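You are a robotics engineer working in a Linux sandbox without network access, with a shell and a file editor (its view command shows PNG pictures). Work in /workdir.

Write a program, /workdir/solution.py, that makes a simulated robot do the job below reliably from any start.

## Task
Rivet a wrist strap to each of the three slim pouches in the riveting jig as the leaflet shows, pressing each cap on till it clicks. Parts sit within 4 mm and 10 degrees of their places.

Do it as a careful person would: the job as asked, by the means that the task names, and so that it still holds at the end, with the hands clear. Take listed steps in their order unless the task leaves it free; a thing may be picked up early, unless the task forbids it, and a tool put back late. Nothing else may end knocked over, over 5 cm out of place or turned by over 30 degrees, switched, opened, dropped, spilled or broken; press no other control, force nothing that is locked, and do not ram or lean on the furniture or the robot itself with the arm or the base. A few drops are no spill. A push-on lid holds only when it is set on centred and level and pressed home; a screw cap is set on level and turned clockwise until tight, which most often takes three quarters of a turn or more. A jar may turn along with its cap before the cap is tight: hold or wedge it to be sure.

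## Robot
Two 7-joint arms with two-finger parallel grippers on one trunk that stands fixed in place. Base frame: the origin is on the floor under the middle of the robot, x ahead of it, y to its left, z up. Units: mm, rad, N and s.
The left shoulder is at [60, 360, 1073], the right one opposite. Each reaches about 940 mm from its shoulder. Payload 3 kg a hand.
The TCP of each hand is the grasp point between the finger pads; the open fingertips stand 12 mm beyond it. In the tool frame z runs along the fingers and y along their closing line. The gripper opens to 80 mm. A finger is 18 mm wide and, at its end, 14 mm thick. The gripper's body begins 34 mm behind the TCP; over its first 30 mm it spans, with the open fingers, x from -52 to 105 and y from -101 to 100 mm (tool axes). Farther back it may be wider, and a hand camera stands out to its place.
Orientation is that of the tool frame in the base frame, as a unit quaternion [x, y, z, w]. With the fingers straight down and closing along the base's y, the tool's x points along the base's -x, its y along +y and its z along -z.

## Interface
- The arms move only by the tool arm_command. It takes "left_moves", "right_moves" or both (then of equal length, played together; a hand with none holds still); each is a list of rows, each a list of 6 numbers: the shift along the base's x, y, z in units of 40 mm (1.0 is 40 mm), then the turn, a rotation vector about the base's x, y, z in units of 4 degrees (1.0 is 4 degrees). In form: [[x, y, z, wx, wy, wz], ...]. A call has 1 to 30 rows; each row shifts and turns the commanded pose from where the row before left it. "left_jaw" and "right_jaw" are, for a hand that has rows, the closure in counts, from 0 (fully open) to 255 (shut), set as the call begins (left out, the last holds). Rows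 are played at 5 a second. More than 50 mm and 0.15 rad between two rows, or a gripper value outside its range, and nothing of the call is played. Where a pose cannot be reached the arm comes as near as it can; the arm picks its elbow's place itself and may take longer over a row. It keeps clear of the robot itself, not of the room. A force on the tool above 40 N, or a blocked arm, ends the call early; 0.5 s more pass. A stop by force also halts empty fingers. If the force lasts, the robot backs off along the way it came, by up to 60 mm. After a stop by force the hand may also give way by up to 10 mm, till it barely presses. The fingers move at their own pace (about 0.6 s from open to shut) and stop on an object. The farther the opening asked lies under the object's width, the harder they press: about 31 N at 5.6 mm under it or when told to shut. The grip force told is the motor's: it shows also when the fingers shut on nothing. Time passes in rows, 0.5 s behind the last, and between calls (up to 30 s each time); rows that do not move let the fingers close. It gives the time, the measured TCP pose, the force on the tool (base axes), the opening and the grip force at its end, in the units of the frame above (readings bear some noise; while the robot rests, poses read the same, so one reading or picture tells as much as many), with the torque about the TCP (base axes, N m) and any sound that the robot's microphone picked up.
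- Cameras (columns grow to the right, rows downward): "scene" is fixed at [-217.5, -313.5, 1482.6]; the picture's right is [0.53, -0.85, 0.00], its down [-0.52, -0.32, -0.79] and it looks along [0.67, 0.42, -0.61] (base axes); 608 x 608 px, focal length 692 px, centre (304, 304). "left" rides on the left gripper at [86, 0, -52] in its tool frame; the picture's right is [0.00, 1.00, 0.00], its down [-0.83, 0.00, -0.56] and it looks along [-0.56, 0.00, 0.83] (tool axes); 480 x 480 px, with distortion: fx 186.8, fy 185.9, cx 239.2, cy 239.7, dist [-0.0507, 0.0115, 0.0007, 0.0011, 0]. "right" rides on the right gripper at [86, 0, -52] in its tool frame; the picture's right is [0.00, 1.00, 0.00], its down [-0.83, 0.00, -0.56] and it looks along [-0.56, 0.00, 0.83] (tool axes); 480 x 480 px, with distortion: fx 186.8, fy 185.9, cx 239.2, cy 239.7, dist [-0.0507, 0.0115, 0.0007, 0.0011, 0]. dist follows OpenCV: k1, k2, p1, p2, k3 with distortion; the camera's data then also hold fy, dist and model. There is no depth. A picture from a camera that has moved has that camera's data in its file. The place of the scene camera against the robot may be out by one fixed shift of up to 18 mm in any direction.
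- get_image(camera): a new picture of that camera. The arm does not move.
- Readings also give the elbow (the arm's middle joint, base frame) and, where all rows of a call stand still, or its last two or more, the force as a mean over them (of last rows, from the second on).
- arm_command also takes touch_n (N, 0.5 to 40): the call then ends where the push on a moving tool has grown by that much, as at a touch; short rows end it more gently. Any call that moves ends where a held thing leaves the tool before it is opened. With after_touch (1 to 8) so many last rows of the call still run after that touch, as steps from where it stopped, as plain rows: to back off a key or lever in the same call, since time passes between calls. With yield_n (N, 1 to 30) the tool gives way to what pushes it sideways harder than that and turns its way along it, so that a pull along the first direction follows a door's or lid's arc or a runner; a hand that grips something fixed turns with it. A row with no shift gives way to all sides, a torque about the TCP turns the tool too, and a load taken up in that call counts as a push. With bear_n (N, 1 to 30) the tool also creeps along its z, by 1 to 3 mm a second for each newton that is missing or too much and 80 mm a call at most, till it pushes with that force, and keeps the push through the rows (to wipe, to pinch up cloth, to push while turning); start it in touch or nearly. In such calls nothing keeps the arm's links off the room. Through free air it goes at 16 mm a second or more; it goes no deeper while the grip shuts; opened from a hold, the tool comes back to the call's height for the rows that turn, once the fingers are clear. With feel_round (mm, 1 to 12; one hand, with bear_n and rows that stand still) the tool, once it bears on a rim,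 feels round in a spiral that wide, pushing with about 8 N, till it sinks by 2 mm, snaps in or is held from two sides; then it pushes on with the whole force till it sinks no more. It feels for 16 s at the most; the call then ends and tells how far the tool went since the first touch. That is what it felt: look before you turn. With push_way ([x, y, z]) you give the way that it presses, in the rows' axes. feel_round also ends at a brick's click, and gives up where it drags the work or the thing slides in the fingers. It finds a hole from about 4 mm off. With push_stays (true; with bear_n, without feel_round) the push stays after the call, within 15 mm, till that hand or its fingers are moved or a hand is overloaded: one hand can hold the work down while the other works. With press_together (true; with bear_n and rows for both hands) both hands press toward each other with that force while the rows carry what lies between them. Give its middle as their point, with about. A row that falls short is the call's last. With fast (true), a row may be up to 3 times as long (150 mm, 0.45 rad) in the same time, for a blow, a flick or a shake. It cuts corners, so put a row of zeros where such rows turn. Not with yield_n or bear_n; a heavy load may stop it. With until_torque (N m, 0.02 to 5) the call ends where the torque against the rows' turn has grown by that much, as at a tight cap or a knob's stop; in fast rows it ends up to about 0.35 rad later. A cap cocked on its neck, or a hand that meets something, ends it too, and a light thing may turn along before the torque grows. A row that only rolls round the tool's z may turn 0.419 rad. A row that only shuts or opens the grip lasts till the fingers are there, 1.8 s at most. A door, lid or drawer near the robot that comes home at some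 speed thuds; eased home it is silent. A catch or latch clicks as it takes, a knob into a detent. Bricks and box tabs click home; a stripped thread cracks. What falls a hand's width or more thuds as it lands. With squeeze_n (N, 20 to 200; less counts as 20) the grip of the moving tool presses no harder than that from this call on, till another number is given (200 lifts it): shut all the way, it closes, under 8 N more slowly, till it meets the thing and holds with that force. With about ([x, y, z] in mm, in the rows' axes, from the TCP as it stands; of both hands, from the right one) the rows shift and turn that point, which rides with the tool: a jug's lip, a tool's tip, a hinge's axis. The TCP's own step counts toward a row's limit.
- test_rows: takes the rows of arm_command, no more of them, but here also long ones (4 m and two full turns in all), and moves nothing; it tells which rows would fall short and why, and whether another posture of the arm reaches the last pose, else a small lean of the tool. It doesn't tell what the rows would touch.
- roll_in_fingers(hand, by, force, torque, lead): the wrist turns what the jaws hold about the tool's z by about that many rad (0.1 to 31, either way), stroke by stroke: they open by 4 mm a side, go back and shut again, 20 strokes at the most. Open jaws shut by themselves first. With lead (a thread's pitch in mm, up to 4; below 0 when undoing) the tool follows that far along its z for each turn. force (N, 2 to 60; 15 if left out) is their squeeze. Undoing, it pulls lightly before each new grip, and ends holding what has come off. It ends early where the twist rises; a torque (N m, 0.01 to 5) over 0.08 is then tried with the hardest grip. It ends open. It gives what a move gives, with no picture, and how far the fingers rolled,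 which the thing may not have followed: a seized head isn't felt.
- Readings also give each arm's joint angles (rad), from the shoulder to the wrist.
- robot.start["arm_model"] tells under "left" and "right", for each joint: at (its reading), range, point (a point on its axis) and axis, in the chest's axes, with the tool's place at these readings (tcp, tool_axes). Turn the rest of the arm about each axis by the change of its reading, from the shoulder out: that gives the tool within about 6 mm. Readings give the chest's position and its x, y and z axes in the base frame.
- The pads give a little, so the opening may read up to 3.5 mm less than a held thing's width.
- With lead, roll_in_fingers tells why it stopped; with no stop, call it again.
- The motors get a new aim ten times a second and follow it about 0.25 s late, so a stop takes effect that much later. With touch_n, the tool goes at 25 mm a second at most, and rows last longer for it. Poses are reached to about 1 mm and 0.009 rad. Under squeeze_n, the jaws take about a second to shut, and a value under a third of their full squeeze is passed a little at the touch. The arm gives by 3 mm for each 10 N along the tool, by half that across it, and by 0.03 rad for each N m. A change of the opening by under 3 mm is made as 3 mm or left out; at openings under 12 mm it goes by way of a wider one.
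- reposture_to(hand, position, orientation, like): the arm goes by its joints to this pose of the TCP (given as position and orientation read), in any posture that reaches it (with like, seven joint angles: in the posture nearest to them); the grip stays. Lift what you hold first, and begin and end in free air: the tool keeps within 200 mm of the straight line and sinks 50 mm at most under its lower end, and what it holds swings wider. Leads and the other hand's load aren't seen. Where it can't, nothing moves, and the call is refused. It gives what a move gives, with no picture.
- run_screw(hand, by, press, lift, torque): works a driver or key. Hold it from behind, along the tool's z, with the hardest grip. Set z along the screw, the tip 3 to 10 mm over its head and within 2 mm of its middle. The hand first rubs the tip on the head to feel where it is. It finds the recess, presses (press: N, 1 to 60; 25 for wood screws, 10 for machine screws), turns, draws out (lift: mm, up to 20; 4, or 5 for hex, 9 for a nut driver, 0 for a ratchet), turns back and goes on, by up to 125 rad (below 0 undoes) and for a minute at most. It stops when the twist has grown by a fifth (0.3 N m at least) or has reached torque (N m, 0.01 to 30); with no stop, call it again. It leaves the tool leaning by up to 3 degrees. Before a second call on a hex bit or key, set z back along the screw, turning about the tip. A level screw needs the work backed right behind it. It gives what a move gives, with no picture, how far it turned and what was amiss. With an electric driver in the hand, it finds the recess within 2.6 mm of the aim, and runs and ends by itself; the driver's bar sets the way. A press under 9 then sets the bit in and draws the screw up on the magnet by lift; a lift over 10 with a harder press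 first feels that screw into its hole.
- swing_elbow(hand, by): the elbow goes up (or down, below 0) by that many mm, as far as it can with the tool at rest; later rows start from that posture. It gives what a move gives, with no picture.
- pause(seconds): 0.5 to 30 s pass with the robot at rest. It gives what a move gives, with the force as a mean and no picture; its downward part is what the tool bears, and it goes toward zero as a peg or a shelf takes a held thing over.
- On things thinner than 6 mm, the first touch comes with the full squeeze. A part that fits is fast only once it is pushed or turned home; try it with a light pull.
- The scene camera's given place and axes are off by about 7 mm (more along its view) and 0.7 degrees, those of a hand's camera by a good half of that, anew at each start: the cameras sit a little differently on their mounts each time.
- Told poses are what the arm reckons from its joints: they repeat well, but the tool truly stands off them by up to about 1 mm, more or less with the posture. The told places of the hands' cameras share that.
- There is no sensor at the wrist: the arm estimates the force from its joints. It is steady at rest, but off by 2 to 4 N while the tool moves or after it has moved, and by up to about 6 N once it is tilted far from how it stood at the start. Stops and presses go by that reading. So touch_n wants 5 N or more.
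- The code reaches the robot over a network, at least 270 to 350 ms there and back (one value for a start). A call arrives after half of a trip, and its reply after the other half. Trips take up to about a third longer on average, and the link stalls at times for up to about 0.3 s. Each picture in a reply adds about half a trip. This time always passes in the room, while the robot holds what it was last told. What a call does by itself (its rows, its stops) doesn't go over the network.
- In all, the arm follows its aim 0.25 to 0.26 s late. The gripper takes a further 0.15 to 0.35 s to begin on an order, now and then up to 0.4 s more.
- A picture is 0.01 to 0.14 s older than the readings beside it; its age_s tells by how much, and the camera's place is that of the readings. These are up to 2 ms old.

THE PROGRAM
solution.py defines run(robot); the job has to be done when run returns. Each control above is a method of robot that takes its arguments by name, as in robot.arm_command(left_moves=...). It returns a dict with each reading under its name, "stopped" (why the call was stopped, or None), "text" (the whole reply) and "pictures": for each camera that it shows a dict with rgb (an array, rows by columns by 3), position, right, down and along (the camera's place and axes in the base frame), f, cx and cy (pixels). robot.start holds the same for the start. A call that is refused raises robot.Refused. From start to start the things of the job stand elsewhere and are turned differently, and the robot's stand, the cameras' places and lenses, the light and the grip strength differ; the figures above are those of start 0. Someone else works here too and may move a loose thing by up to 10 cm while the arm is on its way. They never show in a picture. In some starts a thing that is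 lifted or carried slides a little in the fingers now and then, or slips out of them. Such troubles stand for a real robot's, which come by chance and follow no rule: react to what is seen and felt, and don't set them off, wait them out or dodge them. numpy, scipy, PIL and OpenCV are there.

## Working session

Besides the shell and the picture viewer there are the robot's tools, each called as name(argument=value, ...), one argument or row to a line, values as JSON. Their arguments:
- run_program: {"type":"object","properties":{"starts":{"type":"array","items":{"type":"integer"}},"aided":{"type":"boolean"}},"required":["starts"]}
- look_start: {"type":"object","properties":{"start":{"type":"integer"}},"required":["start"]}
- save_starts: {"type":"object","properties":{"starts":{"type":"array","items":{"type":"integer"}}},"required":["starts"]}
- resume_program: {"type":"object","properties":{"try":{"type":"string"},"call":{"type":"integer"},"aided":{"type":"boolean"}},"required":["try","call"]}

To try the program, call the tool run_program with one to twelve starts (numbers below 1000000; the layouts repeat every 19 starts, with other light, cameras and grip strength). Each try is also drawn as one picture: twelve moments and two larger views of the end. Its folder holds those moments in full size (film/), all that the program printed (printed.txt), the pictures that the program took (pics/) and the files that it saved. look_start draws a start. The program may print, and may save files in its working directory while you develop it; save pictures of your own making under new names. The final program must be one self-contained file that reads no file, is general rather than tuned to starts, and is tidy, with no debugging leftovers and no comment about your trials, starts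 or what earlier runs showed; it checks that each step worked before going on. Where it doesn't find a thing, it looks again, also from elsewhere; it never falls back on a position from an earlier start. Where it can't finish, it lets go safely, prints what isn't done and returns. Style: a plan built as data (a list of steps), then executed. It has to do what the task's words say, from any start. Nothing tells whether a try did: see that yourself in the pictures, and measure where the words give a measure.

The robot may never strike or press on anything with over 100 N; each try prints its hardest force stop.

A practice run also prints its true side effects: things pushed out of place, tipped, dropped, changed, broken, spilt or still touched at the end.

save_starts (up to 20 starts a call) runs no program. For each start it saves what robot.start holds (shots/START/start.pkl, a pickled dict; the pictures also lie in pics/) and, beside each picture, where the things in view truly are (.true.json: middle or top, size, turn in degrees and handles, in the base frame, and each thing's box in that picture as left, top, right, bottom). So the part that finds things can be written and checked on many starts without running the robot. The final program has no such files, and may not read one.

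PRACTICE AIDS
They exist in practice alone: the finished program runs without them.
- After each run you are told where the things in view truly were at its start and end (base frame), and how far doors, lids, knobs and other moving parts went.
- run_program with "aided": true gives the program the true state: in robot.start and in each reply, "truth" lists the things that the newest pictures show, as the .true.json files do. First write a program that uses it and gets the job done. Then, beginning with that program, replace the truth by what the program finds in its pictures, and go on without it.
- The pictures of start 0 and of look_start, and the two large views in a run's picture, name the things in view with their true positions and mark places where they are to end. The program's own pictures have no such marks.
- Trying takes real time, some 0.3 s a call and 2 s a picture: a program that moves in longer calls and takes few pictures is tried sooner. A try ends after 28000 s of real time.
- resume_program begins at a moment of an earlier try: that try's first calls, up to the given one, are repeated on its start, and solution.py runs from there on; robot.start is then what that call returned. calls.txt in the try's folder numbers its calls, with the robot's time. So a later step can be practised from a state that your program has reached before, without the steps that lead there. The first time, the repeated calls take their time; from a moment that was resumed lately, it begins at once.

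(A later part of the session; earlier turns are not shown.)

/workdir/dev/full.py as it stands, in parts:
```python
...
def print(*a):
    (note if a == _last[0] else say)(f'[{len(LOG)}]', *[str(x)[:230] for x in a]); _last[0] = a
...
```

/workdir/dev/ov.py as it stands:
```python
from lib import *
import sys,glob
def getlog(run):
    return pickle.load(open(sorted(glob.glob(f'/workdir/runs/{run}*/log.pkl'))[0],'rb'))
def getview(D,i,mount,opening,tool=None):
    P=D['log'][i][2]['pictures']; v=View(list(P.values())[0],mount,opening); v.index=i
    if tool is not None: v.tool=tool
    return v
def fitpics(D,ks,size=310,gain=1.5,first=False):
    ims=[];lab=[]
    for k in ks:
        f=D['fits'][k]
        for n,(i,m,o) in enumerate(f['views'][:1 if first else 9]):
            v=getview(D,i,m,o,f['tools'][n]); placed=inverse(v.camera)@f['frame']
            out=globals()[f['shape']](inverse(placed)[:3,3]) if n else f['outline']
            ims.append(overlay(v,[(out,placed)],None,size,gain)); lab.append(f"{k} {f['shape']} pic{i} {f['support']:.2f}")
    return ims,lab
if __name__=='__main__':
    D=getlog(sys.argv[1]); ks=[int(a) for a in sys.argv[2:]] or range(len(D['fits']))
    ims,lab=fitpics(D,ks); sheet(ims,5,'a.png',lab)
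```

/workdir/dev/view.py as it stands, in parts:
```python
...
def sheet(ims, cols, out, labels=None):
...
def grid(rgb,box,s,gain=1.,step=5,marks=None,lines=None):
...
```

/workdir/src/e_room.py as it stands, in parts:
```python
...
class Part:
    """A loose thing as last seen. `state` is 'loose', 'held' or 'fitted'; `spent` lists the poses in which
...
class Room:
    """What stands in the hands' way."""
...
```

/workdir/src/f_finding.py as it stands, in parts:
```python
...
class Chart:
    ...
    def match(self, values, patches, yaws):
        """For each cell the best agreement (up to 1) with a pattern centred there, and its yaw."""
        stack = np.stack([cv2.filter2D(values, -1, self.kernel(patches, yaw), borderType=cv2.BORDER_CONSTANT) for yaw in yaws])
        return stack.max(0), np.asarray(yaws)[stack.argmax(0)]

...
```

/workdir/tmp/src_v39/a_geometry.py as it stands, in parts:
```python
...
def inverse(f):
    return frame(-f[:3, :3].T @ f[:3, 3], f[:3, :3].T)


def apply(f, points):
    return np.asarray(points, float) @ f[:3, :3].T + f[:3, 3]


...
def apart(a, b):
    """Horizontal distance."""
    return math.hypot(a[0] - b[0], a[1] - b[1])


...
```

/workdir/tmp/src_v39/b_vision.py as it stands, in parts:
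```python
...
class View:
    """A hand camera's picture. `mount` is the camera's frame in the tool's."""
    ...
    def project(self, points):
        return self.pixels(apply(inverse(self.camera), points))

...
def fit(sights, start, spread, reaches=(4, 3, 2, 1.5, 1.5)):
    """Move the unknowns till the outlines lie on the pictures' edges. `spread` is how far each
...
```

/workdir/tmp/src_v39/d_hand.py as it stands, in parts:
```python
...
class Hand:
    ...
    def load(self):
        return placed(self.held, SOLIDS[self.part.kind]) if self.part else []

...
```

```bash
cd /workdir && sed -n 1,194p src/b_vision.py; cat dev/rec.py
```

```text
# ---------------------------------------------------------------- pictures

NOMINAL_MOUNT = frame((86.3, 0, -52.0), turn(0, -34.2, 0) @ turn(0, 0, 90))
FINGERTIP = 12.0
FINGER_HULLS = (
    [(x, y, z) for y in (-0.3, 14.6) for x, z in ((9.3, 9.9), (4, 12.3), (-6, 12.3), (-9.3, 8), (-9.3, -6), (9.3, -6))],
    [(x, y, z) for x in (-10.5, 10.5) for y, z in ((7.5, -5), (17, -5), (14, -40), (34, -28))],
)
HAND_BODY = (11.0, 0.0, -34.0)
BLUR = 1.1


class View:
    """A hand camera's picture. `mount` is the camera's frame in the tool's."""

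    def __init__(self, picture, mount, opening):
        u, _, vt = np.linalg.svd(np.stack([picture['right'], picture['down'], picture['along']], 1))
        self.tool = frame(picture['position'], u @ vt) @ inverse(NOMINAL_MOUNT)
        self.mount = mount
        self.opening = opening
        self.focal = np.array([picture['f'], picture.get('fy', picture['f'])], float)
        self.centre = np.array([picture['cx'], picture['cy']], float)
        self.dist = [float(d) for d in picture.get('dist', np.zeros(5))]
        self.rgb = np.asarray(picture['rgb'], np.float32)
        self.smooth, self.blurred = (cv2.GaussianBlur(self.rgb, (0, 0), blur) for blur in (0.7, BLUR))
        self.hidden = self.gripper_mask()

    @property
    def camera(self):
        return self.tool @ self.mount

    def pixels(self, points):
        """Where points in the camera's frame show."""
        depth = np.maximum(points[..., 2], 1.0)
        x, y = np.clip(points[..., 0] / depth, -3, 3), np.clip(points[..., 1] / depth, -3, 3)
        k1, k2, p1, p2, k3 = self.dist
        r = x * x + y * y
        gain = 1 + r * (k1 + r * (k2 + r * k3))
        bent = np.stack([x * gain + 2 * p1 * x * y + p2 * (r + 2 * x * x),
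                         y * gain + 2 * p2 * x * y + p1 * (r + 2 * y * y)], -1)
        return bent * self.focal + self.centre

    def project(self, points):
        return self.pixels(apply(inverse(self.camera), points))

    def cover(self, hulls):
        """Mask of the pixels that these convex things take up."""
        mask = np.zeros(self.rgb.shape[:2], np.uint8)
        for hull in hulls:
            seen = apply(inverse(self.camera), hull)
            if (np.hypot(seen[:, 0], seen[:, 1]) < 2.5 * seen[:, 2]).all():
                cv2.fillConvexPoly(mask, cv2.convexHull(np.round(self.pixels(seen) * 8).astype(np.int32)), 1, shift=3)
        return cv2.dilate(mask, np.ones((3, 3), np.uint8))

    def gripper_mask(self):
        mask = self.cover(apply(self.tool, (np.array(hull) + (0, self.opening / 2, 0)) * (1, side, 1))
                          for hull in FINGER_HULLS for side in (1, -1))
        mask[int(self.project(apply(self.tool, HAND_BODY))[1]) - 7:] = 1
        return mask

    def without(self, solid):
        """The same view with the boxes of a solid left out of it."""
        view = copy.copy(self)
        view.hidden = self.hidden | self.cover(apply(middle, corners(-half, half)) for middle, half in solid)
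        return view

    def shows(self, uv, past_gripper=True):
        rows, columns = self.hidden.shape
        inside = (uv[..., 0] > 3) & (uv[..., 0] < columns - 4) & (uv[..., 1] > 3) & (uv[..., 1] < rows - 4)
        if not past_gripper:
            return inside
        u = np.clip(np.round(uv[..., 0]), 0, columns - 1).astype(int)
        v = np.clip(np.round(uv[..., 1]), 0, rows - 1).astype(int)
        return inside & (self.hidden[v, u] == 0)


def sample(image, uv, method=cv2.INTER_LINEAR):
    uv = uv.astype(np.float32)
    return cv2.remap(image, uv[..., 0], uv[..., 1], method, borderMode=cv2.BORDER_REPLICATE)


# ---------------------------------------------------------------- outlines
# An outline is an array with a row for each point on a thing's edges: the
# point, the edge's direction and the kind of step in colour. Seen from the
# camera, the thing lies to the left of the direction.

DARKER, ANY, BRIGHTER = -1, 0, 1


def line(a, b, kind, step=1.5):
    a, b = np.array(a, float), np.array(b, float)
    count = max(1, int(round(np.linalg.norm(b - a) / step)))
    points = a + (np.arange(count)[:, None] + 0.5) / count * (b - a)
    return np.c_[points, np.tile(unit(b - a), (count, 1)), np.full(count, kind)]


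def polyline(points, z, kind, step=1.5):
    return np.vstack([line((*a, z), (*b, z), kind, step) for a, b in zip(points, points[1:])])


def circle(centre, radius, kind, count=32):
    angle = (np.arange(count) + 0.5) * 2 * np.pi / count
    out = np.c_[np.cos(angle), np.sin(angle), np.zeros(count)]
    return np.c_[np.array(centre) + radius * out, -out[:, 1], out[:, 0], out[:, 2], np.full(count, kind)]


def facing(outline, eye):
    """For level edges: the cosine between the way out of the thing and the way to the eye."""
    out = np.c_[outline[:, 4], -outline[:, 3], np.zeros(len(outline))]
    return (out * unit(eye - outline[:, :3])).sum(1)


def mirrored(outline):
    return np.vstack([outline, outline * (1, -1, 1, -1, 1, -1, 1)])


def finger_outline(opening):
    one = np.vstack([
        line((9, 9.45, -4.5), (9, 9.45, 7.5), DARKER, 0.8),
        line((9, 14.3, -4.5), (9, 14.3, 7.0), BRIGHTER, 1.2),
        line((9, 8.0, 9.7), (9, 2.0, 9.7), DARKER, 0.6),
        line((-7, 8.0, -6.05), (7, 8.0, -6.05), DARKER, 1.2),
        line((-9, 1.2, -5.5), (-9, 7.0, -5.5), DARKER, 0.6),
    ])
    one[:, 1] += opening / 2
    return mirrored(one)


# ---------------------------------------------------------------- fitting

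Sight = namedtuple('Sight', 'view shape place past_gripper', defaults=(True,))
Sight.__doc__ = """One thing in one picture. place(x) gives the thing's frame in the camera's
for the unknowns x; shape(eye) gives its outline as seen from a point in its own frame."""
Fit = namedtuple('Fit', 'x support')


def trace(view, outline, placed):
    """Pixels of the outline and their outward normals, for one frame or a stack of frames."""
    axes = np.swapaxes(placed[..., :3, :3], -1, -2)
    points = outline[:, :3] @ axes + placed[..., None, :3, 3]
    uv = view.pixels(points)
    along = unit(view.pixels(points + 0.2 * outline[:, 3:6] @ axes) - uv)
    return uv, np.stack([-along[..., 1], along[..., 0]], -1)


def contrast(inside, outside, kind):
    """Strength of the step between two colours, against their brightness."""
    step = inside - outside
    light = step.mean(-1)
    tint = np.linalg.norm(step - light[..., None], axis=-1)
    return np.where(kind == ANY, np.hypot(light, 1.5 * tint), light * kind)


def find_edges(view, uv, normals, kind, reach):
    """For each point the offset along its normal to the best edge, and the edge's strength."""
    offsets = span(-reach - 0.75, reach + 0.75, 0.25)
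    profile = sample(view.smooth, uv[:, None] + offsets[:, None] * normals[:, None], cv2.INTER_CUBIC)
    steps = contrast(profile[:, :-4], profile[:, 4:], kind[:, None])
    offsets = offsets[2:-2]
    middle = steps[:, 1:-1]
    peaks = np.where((middle >= steps[:, :-2]) & (middle >= steps[:, 2:]), middle, 0)
    best = (peaks * np.exp(-0.7 * (offsets[1:-1] / reach) ** 2)).argmax(1)
    rows = np.arange(len(uv))
    a, b, c = (steps[rows, best + k] for k in range(3))
    fine = np.clip(0.5 * (a - c) / np.minimum(a - 2 * b + c, -1e-6), -1, 1)
    strength = np.maximum(peaks[rows, best], 0) / (profile.mean((1, 2)) + 20)
    return offsets[best + 1] + 0.25 * fine, strength


def fit(sights, start, spread, reaches=(4, 3, 2, 1.5, 1.5)):
    """Move the unknowns till the outlines lie on the pictures' edges. `spread` is how far each
    may be off its start. Also gives for each sight the share of its outline that met an edge."""
    start, spread = np.array(start, float), np.array(spread, float)
    x = start.copy()
    support = []
    for reach in reaches:
        found = []
        for sight in sights:
            placed = sight.place(x)
            outline = sight.shape(inverse(placed)[:3, 3])
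            uv, normals = trace(sight.view, outline, placed)
            keep = sight.view.shows(uv, sight.past_gripper)
            if keep.sum() < 6:
                found.append(None)
                continue
            outline, uv, normals = outline[keep], uv[keep], normals[keep]
            offset, strength = find_edges(sight.view, uv, normals, outline[:, 6], reach)
            found.append((outline[:, :3], uv + offset[:, None] * normals, normals, np.clip(strength / 0.05, 0, 1) ** 2,
                          max(keep.sum(), 0.35 * len(keep))))
        live = [(sight, f) for sight, f in zip(sights, found) if f]
        if not live:
            return Fit(x, [0.0] * len(sights))

        def misses(values):


# ======== development only
import pickle, time, traceback
np.set_printoptions(precision=2, suppress=True, linewidth=220)
LOG, FITS, ROOMS = [], [], []
import builtins
NOTES = open('notes.txt', 'w')
def say(*a): builtins.print(*a); builtins.print(*a, file=NOTES, flush=True)
def note(*a): builtins.print(*a, file=NOTES, flush=True)
class Abort(Exception): pass
LIMIT = 950
class Recorder:
    def __init__(self, robot):
        self._r = robot; self.start = robot.start; self.Refused = robot.Refused
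        self.truth = robot.start.get('truth'); LOG.append(('start', {}, dict(robot.start))); self.verbose = True
    def __getattr__(self, name):
        def call(**kw):
            if len(LOG) > LIMIT: raise Abort('too many calls')
            rep = getattr(self._r, name)(**kw)
            LOG.append((name, kw, dict(rep)))
            if rep.get('truth'): self.truth = rep['truth']
            if name == 'get_image':
                for p in rep['pictures'].values(): p['index'] = len(LOG) - 1
            elif name != 'test_rows' and (self.verbose or rep.get('stopped')):
                h = kw.get('hand') or ('right' if 'right_moves' in kw else 'left')
                extra = {k: v for k, v in rep.items() if not k.startswith(('left', 'right', 'chest')) and k not in ('time_s', 'text', 'pictures', 'stopped', 'truth')}
                opts = {k: v for k, v in kw.items() if 'moves' not in k}
                note(f'  #{len(LOG)-1} t={rep["time_s"]} {h[0]}', rep[h + '_position'], 'F', rep[h + '_force'], 'w', rep[h + '_gripper_width'], opts or '', (rep['stopped'] or '')[:150], {k[:25]: str(v)[:200] for k, v in extra.items() if not k.startswith('stop')} or '')
            return rep
        return call
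    def things(self, word):
        return [t for t in self.truth if word in t['name'] and 'size' in t]
_View_init = View.__init__
def _init(self, picture, mount, opening):
    _View_init(self, picture, mount, opening); self.index = picture.get('index', 0)
View.__init__ = _init
_locate = locate
def locate(views, shape, guess, spread, *a, **k):
    f = _locate(views, shape, guess, spread, *a, **k)
    FITS.append(dict(views=[(v.index, v.mount, v.opening) for v in views], shape=shape.__name__, outline=shape(apply(inverse(f.frame), views[0].camera[:3, 3])), tools=[v.tool for v in views], guess=guess, spread=spread, a=a, k=k, frame=f.frame, support=f.support))
    note(f'  fit{len(FITS)-1} {shape.__name__} pics {[v.index for v in views]} at', f.frame[:3, 3], f'yaw {yaw_of(f.frame):.1f} lean {lean_of(f.frame):.1f} moved', f.frame[:3, 3] - guess[:3, 3], f'support {f.support:.2f}')
    return f
def dev_run(robot, body):
    rec = Recorder(robot)
    try:
        body(rec)
    except Abort as a:
        say('ABORT', a)
    except Exception:
        say(traceback.format_exc())
    finally:
        pickle.dump(dict(log=LOG, fits=FITS, rooms=ROOMS), open('log.pkl', 'wb'))
```

```bash
cd /workdir/dev && df -h /workdir | tail -1; free -g | head -2; nproc; cat > mkcaps3.py <<'E'
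from ov import *
import re
out=[]
for d in sorted(glob.glob('/workdir/runs/0[1-4]*')):
    try: notes=open(d+'/notes.txt').read()
    except Exception: continue
    if 'examined cap' not in notes or 'dome_shape' not in notes: continue
    try: D=pickle.load(open(d+'/log.pkl','rb'))
    except Exception: continue
    L=D['log']; last=None
    for l in notes.splitlines():
        m=re.match(r'  fit(\d+) dome_shape',l)
        if m: last=int(m[1])
        m=re.match(r'examined cap \[(.*?)\] -> \[(.*?)\] (\S+) (\S+) (\S+)',l)
        if m and last is not None:
            f=D['fits'][last]; last=None
            guess=np.array(m[1].split(),float); pos=np.array(m[2].split(),float); sup=float(m[5])
            aided=any(L[i][2].get('truth') for i,_,_ in f['views'])
            caps=[t for i,_,_ in f['views'] for t in L[i][2].get('truth') or [] if 'cap' in t['name'] and 'size' in t]
            t=min(caps,key=lambda t:apart(t['centre'],guess),default=None)
            true=t if t and apart(t['centre'],guess)<16 else None
            run=d.split('/')[-1]
            if not true and any(apart(o['guess'],guess)<4 and o['run']==run for o in out): continue
            R=[r for r in D.get('rooms',[]) if r['call']<=f['views'][0][0]]
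            if not R: continue
            pics=[]
            for (i,mt,o),tl in zip(f['views'],f['tools']):
                p=dict(list(L[i][2]['pictures'].values())[0]); p['rgb']=cv2.imencode('.png',np.array(p['rgb']))[1]; pics.append((p,mt,o,tl,i))
            out.append(dict(run=run,guess=guess,pos=pos,lean=int(m[4]),sup=sup,true=true,aided=aided,room=R[-1],pics=pics))
pickle.dump(out,open('/workdir/tmp/caps3.pkl','wb'))
print(len(out),'true',sum(o['true'] is not None for o in out),'unaided',sum(not o['aided'] for o in out))
for k,o in enumerate(out):
    if o['true']: print(k,o['run'],len(o['pics']),'g',o['guess'].round().tolist(),o['true']['centre'],o['true']['tilt'],o['true']['yaw'],'| old',o['lean'],round(o['sup'],2))
E
time python mkcaps3.py | cut -c1-140 | head -130; rm -f ../tmp/caps.pkl ../tmp/caps2.pkl
```

```text
/dev/vda        252G   21G   61G  26% /
               total        used        free      shared  buff/cache   available
Mem:               3           0           3           0           0           3
2
244 true 110 unaided 46
0 028_start87 3 g [546.0, -155.0, 740.0] [546.0, -155.0, 744.0] 0 -84.0 | old 4 0.73
1 028_start87 3 g [545.0, -154.0, 740.0] [546.0, -155.0, 744.0] 0 -83.0 | old 10 0.71
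2 028_start87 3 g [476.0, 64.0, 750.0] [476.0, 63.0, 754.0] 0 -64.0 | old 5 0.56
3 028_start87 3 g [485.0, 76.0, 750.0] [483.0, 73.0, 754.0] 0 -64.0 | old 9 0.59
4 028_start89 3 g [568.0, -365.0, 740.0] [568.0, -364.0, 744.0] 0 -91.0 | old 8 0.77
6 028_start89 3 g [483.0, 40.0, 750.0] [481.0, 45.0, 754.0] 0 -92.0 | old 12 0.52
11 028_start89 3 g [568.0, -365.0, 740.0] [569.0, -365.0, 744.0] 0 -90.0 | old 7 0.72
12 028_start89 3 g [528.0, -173.0, 749.0] [527.0, -173.0, 753.0] 0 -90.0 | old 9 0.74
13 028_start89 3 g [481.0, 42.0, 750.0] [481.0, 45.0, 754.0] 0 -92.0 | old 13 0.48
15 028_start90 3 g [514.0, -95.0, 740.0] [516.0, -95.0, 744.0] 0 -90.0 | old 7 0.81
16 028_start90 3 g [516.0, -95.0, 740.0] [517.0, -94.0, 744.0] 0 -90.0 | old 7 0.75
20 028_start90 3 g [515.0, -95.0, 740.0] [517.0, -95.0, 744.0] 0 -90.0 | old 6 0.89
21 028_start91 3 g [296.0, -45.0, 740.0] [297.0, -45.0, 744.0] 0 -103.0 | old 6 0.59
56 032_start101 3 g [581.0, -94.0, 749.0] [584.0, -94.0, 753.0] 0 -90.0 | old 7 0.86
65 032_start104 3 g [534.0, 96.0, 750.0] [535.0, 97.0, 754.0] 0 -127.0 | old 8 0.78
66 032_start104 3 g [528.0, 84.0, 750.0] [530.0, 87.0, 754.0] 0 -127.0 | old 8 0.75
67 032_start104 3 g [555.0, 72.0, 750.0] [557.0, 72.0, 754.0] 0 -43.0 | old 7 0.63
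68 032_start108 3 g [560.0, -121.0, 740.0] [561.0, -122.0, 744.0] 0 -138.0 | old 8 0.74
70 032_start108 3 g [518.0, -75.0, 750.0] [519.0, -74.0, 754.0] 180 132.0 | old 3 0.99
71 032_start108 3 g [366.0, 215.0, 740.0] [362.0, 214.0, 744.0] 180 96.0 | old 1 0.0
72 032_start108 3 g [363.0, 214.0, 740.0] [362.0, 214.0, 744.0] 180 96.0 | old 1 0.0
75 032_start108 3 g [363.0, 214.0, 740.0] [362.0, 214.0, 744.0] 180 96.0 | old 0 0.0
80 032_start108 3 g [361.0, 214.0, 740.0] [362.0, 214.0, 744.0] 180 96.0 | old 1 0.0
81 032_start108 3 g [363.0, 214.0, 740.0] [362.0, 214.0, 744.0] 180 96.0 | old 1 0.0
82 032_start83 3 g [476.0, 68.0, 767.0] [476.0, 68.0, 773.0] 30 -86.0 | old 1 0.8
83 032_start83 3 g [390.0, 8.0, 741.0] [389.0, 9.0, 744.0] 180 11.0 | old 1 0.93
84 032_start83 3 g [458.0, 134.0, 751.0] [457.0, 135.0, 754.0] 180 12.0 | old 4 0.96
85 032_start83 3 g [450.0, 124.0, 751.0] [451.0, 122.0, 754.0] 180 13.0 | old 4 0.97
86 032_start83 3 g [471.0, 65.0, 769.0] [464.0, 66.0, 771.0] 153 68.0 | old 152 0.7
87 032_start83 3 g [368.0, 1.0, 741.0] [369.0, 8.0, 744.0] 180 -32.0 | old 2 0.0
88 032_start83 3 g [372.0, 8.0, 741.0] [369.0, 8.0, 744.0] 180 -32.0 | old 1 0.0
89 032_start83 3 g [370.0, 8.0, 741.0] [369.0, 8.0, 744.0] 180 -32.0 | old 2 0.0
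95 032_start85 3 g [447.0, -275.0, 740.0] [447.0, -275.0, 744.0] 0 -21.0 | old 10 0.73
97 032_start85 3 g [469.0, -202.0, 749.0] [469.0, -205.0, 765.0] 0 -21.0 | old 5 0.75
98 032_start85 3 g [545.0, 56.0, 750.0] [543.0, 57.0, 754.0] 180 -161.0 | old 1 1.0
99 032_start85 3 g [546.0, 68.0, 750.0] [544.0, 69.0, 754.0] 180 -161.0 | old 2 0.99
100 032_start85 3 g [468.0, -36.0, 740.0] [464.0, -35.0, 744.0] 180 -159.0 | old 2 0.0
101 032_start85 3 g [464.0, -35.0, 740.0] [464.0, -35.0, 744.0] 180 -159.0 | old 2 0.0
103 032_start85 3 g [464.0, -35.0, 740.0] [464.0, -35.0, 744.0] 180 -159.0 | old 1 0.0
109 032_start85 3 g [464.0, -35.0, 740.0] [464.0, -35.0, 744.0] 180 -159.0 | old 2 0.0
112 032_start85 3 g [464.0, -35.0, 740.0] [464.0, -35.0, 744.0] 180 -159.0 | old 3 0.0
113 032_start86 3 g [616.0, -65.0, 741.0] [617.0, -65.0, 744.0] 0 -97.0 | old 9 0.69
120 032_start86 3 g [620.0, -83.0, 741.0] [621.0, -83.0, 744.0] 0 -94.0 | old 10 0.78
121 032_start86 3 g [506.0, -22.0, 741.0] [505.0, -23.0, 744.0] 180 -48.0 | old 1 0.0
124 032_start86 3 g [507.0, -22.0, 741.0] [505.0, -23.0, 744.0] 180 -48.0 | old 2 0.0
127 032_start86 3 g [507.0, -22.0, 741.0] [505.0, -23.0, 744.0] 180 -48.0 | old 1 0.0
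129 032_start88 3 g [484.0, 140.0, 763.0] [484.0, 139.0, 768.0] 23 -73.0 | old 6 0.85
130 032_start88 3 g [482.0, 139.0, 767.0] [484.0, 138.0, 768.0] 22 -71.0 | old 5 0.83
131 032_start88 3 g [481.0, 137.0, 767.0] [484.0, 137.0, 768.0] 23 -71.0 | old 8 0.83
132 032_start88 3 g [456.0, 187.0, 750.0] [458.0, 188.0, 754.0] 0 -60.0 | old 9 0.67
144 032_start88 3 g [368.0, 67.0, 740.0] [370.0, 68.0, 744.0] 0 -95.0 | old 7 0.78
146 032_start88 3 g [482.0, 136.0, 767.0] [485.0, 137.0, 768.0] 24 -70.0 | old 4 0.81
148 032_start88 3 g [482.0, 136.0, 767.0] [484.0, 138.0, 768.0] 24 -70.0 | old 6 0.87
149 032_start88 3 g [482.0, 137.0, 767.0] [479.0, 139.0, 767.0] 12 -67.0 | old 4 0.82
150 032_start89 3 g [445.0, -0.0, 750.0] [443.0, -2.0, 754.0] 180 -101.0 | old 1 0.99
151 032_start89 3 g [370.0, 17.0, 740.0] [371.0, 18.0, 744.0] 0 -53.0 | old 10 0.67
152 032_start91 3 g [431.0, 166.0, 766.0] [431.0, 165.0, 770.0] 8 -117.0 | old 5 0.82
153 032_start91 3 g [420.0, 164.0, 768.0] [420.0, 165.0, 770.0] 0 -108.0 | old 2 0.71
154 032_start91 3 g [421.0, 164.0, 766.0] [419.0, 165.0, 770.0] 0 -110.0 | old 2 0.76
155 032_start91 3 g [420.0, 165.0, 766.0] [419.0, 166.0, 770.0] 0 -108.0 | old 3 0.84
156 032_start91 3 g [314.0, 111.0, 740.0] [316.0, 116.0, 744.0] 0 130.0 | old 10 0.63
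157 032_start91 3 g [316.0, 114.0, 740.0] [317.0, 114.0, 744.0] 0 85.0 | old 11 0.66
158 032_start91 3 g [263.0, 58.0, 740.0] [264.0, 58.0, 744.0] 0 86.0 | old 7 0.7
168 032_start91 3 g [320.0, 110.0, 740.0] [316.0, 115.0, 744.0] 0 39.0 | old 7 0.71
169 032_start92 3 g [422.0, -44.0, 749.0] [423.0, -45.0, 755.0] 90 -143.0 | old 6 0.55
174 032_start92 3 g [421.0, -41.0, 749.0] [423.0, -45.0, 755.0] 90 -143.0 | old 5 0.51
179 033_start108 3 g [518.0, -75.0, 750.0] [519.0, -74.0, 754.0] 180 132.0 | old 178 0.84
180 033_start108 3 g [426.0, -125.0, 740.0] [426.0, -125.0, 744.0] 180 88.0 | old 176 0.77
181 033_start108 3 g [425.0, -125.0, 740.0] [426.0, -125.0, 744.0] 180 88.0 | old 179 0.7
182 033_start108 3 g [426.0, -125.0, 740.0] [427.0, -124.0, 744.0] 180 88.0 | old 2 0.0
183 033_start108 3 g [428.0, -123.0, 740.0] [427.0, -124.0, 744.0] 180 88.0 | old 178 0.67
184 033_start108 3 g [426.0, -124.0, 740.0] [426.0, -126.0, 744.0] 180 118.0 | old 176 0.68
185 033_start108 3 g [427.0, -125.0, 740.0] [428.0, -125.0, 744.0] 180 97.0 | old 177 0.68
186 033_start108 3 g [425.0, -125.0, 740.0] [426.0, -125.0, 744.0] 180 98.0 | old 179 0.65
187 033_start108 3 g [426.0, -125.0, 740.0] [426.0, -125.0, 744.0] 180 98.0 | old 177 0.69
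188 033_start108 3 g [426.0, -125.0, 740.0] [427.0, -125.0, 744.0] 180 99.0 | old 177 0.77
189 033_start108 3 g [426.0, -125.0, 740.0] [426.0, -125.0, 744.0] 180 100.0 | old 176 0.64
190 033_start108 3 g [425.0, -125.0, 740.0] [426.0, -125.0, 744.0] 180 101.0 | old 178 0.67
191 033_start108 3 g [426.0, -125.0, 740.0] [426.0, -124.0, 744.0] 180 101.0 | old 176 0.72
192 033_start108 3 g [426.0, -125.0, 740.0] [427.0, -125.0, 744.0] 180 103.0 | old 176 0.59
193 033_start108 3 g [426.0, -125.0, 740.0] [426.0, -125.0, 744.0] 180 103.0 | old 178 0.74
194 033_start108 3 g [426.0, -125.0, 740.0] [426.0, -124.0, 744.0] 180 105.0 | old 177 0.64
195 033_start108 3 g [426.0, -125.0, 740.0] [427.0, -125.0, 744.0] 180 105.0 | old 179 0.83
196 033_start108 3 g [427.0, -125.0, 740.0] [426.0, -126.0, 744.0] 180 110.0 | old 175 0.68
197 033_start108 3 g [426.0, -125.0, 740.0] [426.0, -124.0, 744.0] 180 110.0 | old 177 0.64
198 033_start108 3 g [426.0, -125.0, 740.0] [427.0, -124.0, 744.0] 180 111.0 | old 177 0.66
199 033_start108 3 g [426.0, -124.0, 740.0] [427.0, -124.0, 744.0] 180 141.0 | old 3 0.0
200 033_start108 3 g [427.0, -123.0, 740.0] [427.0, -124.0, 744.0] 180 141.0 | old 178 0.63
201 033_start108 3 g [428.0, -123.0, 740.0] [427.0, -124.0, 744.0] 180 174.0 | old 178 0.65
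202 034_start0 3 g [324.0, 78.0, 740.0] [325.0, 77.0, 746.0] 87 -69.0 | old 4 0.45
203 034_start0 3 g [324.0, 78.0, 740.0] [325.0, 77.0, 746.0] 87 -69.0 | old 91 0.46
204 034_start0 3 g [328.0, 78.0, 740.0] [325.0, 77.0, 746.0] 87 -69.0 | old 98 0.5
205 034_start0 3 g [326.0, 78.0, 740.0] [325.0, 77.0, 746.0] 87 -69.0 | old 89 0.69
206 034_start0 3 g [479.0, -157.0, 741.0] [481.0, -158.0, 746.0] 89 -29.0 | old 93 0.66
207 034_start0 3 g [475.0, -156.0, 740.0] [476.0, -158.0, 744.0] 0 -108.0 | old 5 0.67
208 034_start0 3 g [475.0, -165.0, 740.0] [477.0, -165.0, 744.0] 0 -154.0 | old 7 0.75
209 034_start1 3 g [522.0, -206.0, 741.0] [519.0, -218.0, 744.0] 180 127.0 | old 9 0.0
210 034_start1 3 g [520.0, -217.0, 740.0] [519.0, -218.0, 744.0] 180 127.0 | old 1 0.0
220 034_start10 3 g [472.0, -258.0, 743.0] [476.0, -259.0, 746.0] 89 -149.0 | old 87 0.51
221 034_start10 3 g [472.0, -258.0, 743.0] [476.0, -259.0, 746.0] 89 -149.0 | old 101 0.51
222 034_start3 3 g [520.0, -307.0, 743.0] [521.0, -309.0, 746.0] 87 -24.0 | old 96 0.57
223 034_start3 3 g [515.0, -308.0, 740.0] [516.0, -307.0, 744.0] 0 -114.0 | old 9 0.75
224 034_start3 3 g [515.0, -315.0, 740.0] [516.0, -316.0, 744.0] 0 -158.0 | old 7 0.73
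225 034_start4 3 g [501.0, -355.0, 742.0] [498.0, -357.0, 746.0] 87 143.0 | old 93 0.57
226 034_start4 3 g [486.0, -364.0, 740.0] [482.0, -368.0, 744.0] 0 -160.0 | old 7 0.72
227 034_start4 3 g [477.0, -364.0, 740.0] [476.0, -364.0, 744.0] 0 -160.0 | old 5 0.72
228 034_start4 3 g [476.0, -364.0, 740.0] [479.0, -365.0, 744.0] 0 -160.0 | old 8 0.8
229 034_start9 3 g [589.0, -286.0, 742.0] [591.0, -288.0, 746.0] 87 -10.0 | old 95 0.62
230 034_start9 3 g [567.0, -287.0, 740.0] [567.0, -286.0, 744.0] 0 -112.0 | old 8 0.74
231 034_start9 3 g [567.0, -296.0, 740.0] [568.0, -296.0, 744.0] 0 -157.0 | old 8 0.67
real	0m9.061s
user	0m7.204s
sys	0m1.931s
```

```bash
cd /workdir/dev && cat > cs.py <<'E'
from ov import *
import view as V
SET=pickle.load(open('/workdir/tmp/caps3.pkl','rb'))
def views_of(o):
    vs=[]
    for p,m,op,t,i in o['pics']:
        p=dict(p); p['rgb']=cv2.imdecode(p['rgb'],1); v=View(p,m,op); v.tool=t; v.index=i; vs.append(v)
    return vs
def room_of(o):
    S=o['room']; room=Room(S['jig']); room.board=S['board']
    for k,f,s in S['parts']:
        p=Part(k,f); p.state=s
        if k!='cap' or s=='fitted': room.parts.append(p)
    return room
def crop(v,p,size=130,mm=11,marks=[]):
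    u=v.project(np.array(p,float)[None])[0]; r=int(mm*v.focal[0]/apply(inverse(v.camera),p)[2])
    return V.grid(v.rgb,(int(u[0]-r),int(u[1]-r),int(u[0]+r),int(u[1]+r)),size/(2*r),1.2,0,marks)
E
python - <<'E'
from cs import *
ims=[];lab=[]
for k in (0,2,12,65,97,70,71,87,100,121,180,209,169,202,206,220,222,225,229,86,82,129,153,156):
    o=SET[k]
    for v in views_of(o): ims.append(crop(v,o['true']['centre'])); lab.append(f"{k} {o['true']['tilt']}")
sheet(ims,12,'a.png',lab)
E
```

```text
(no output)
```

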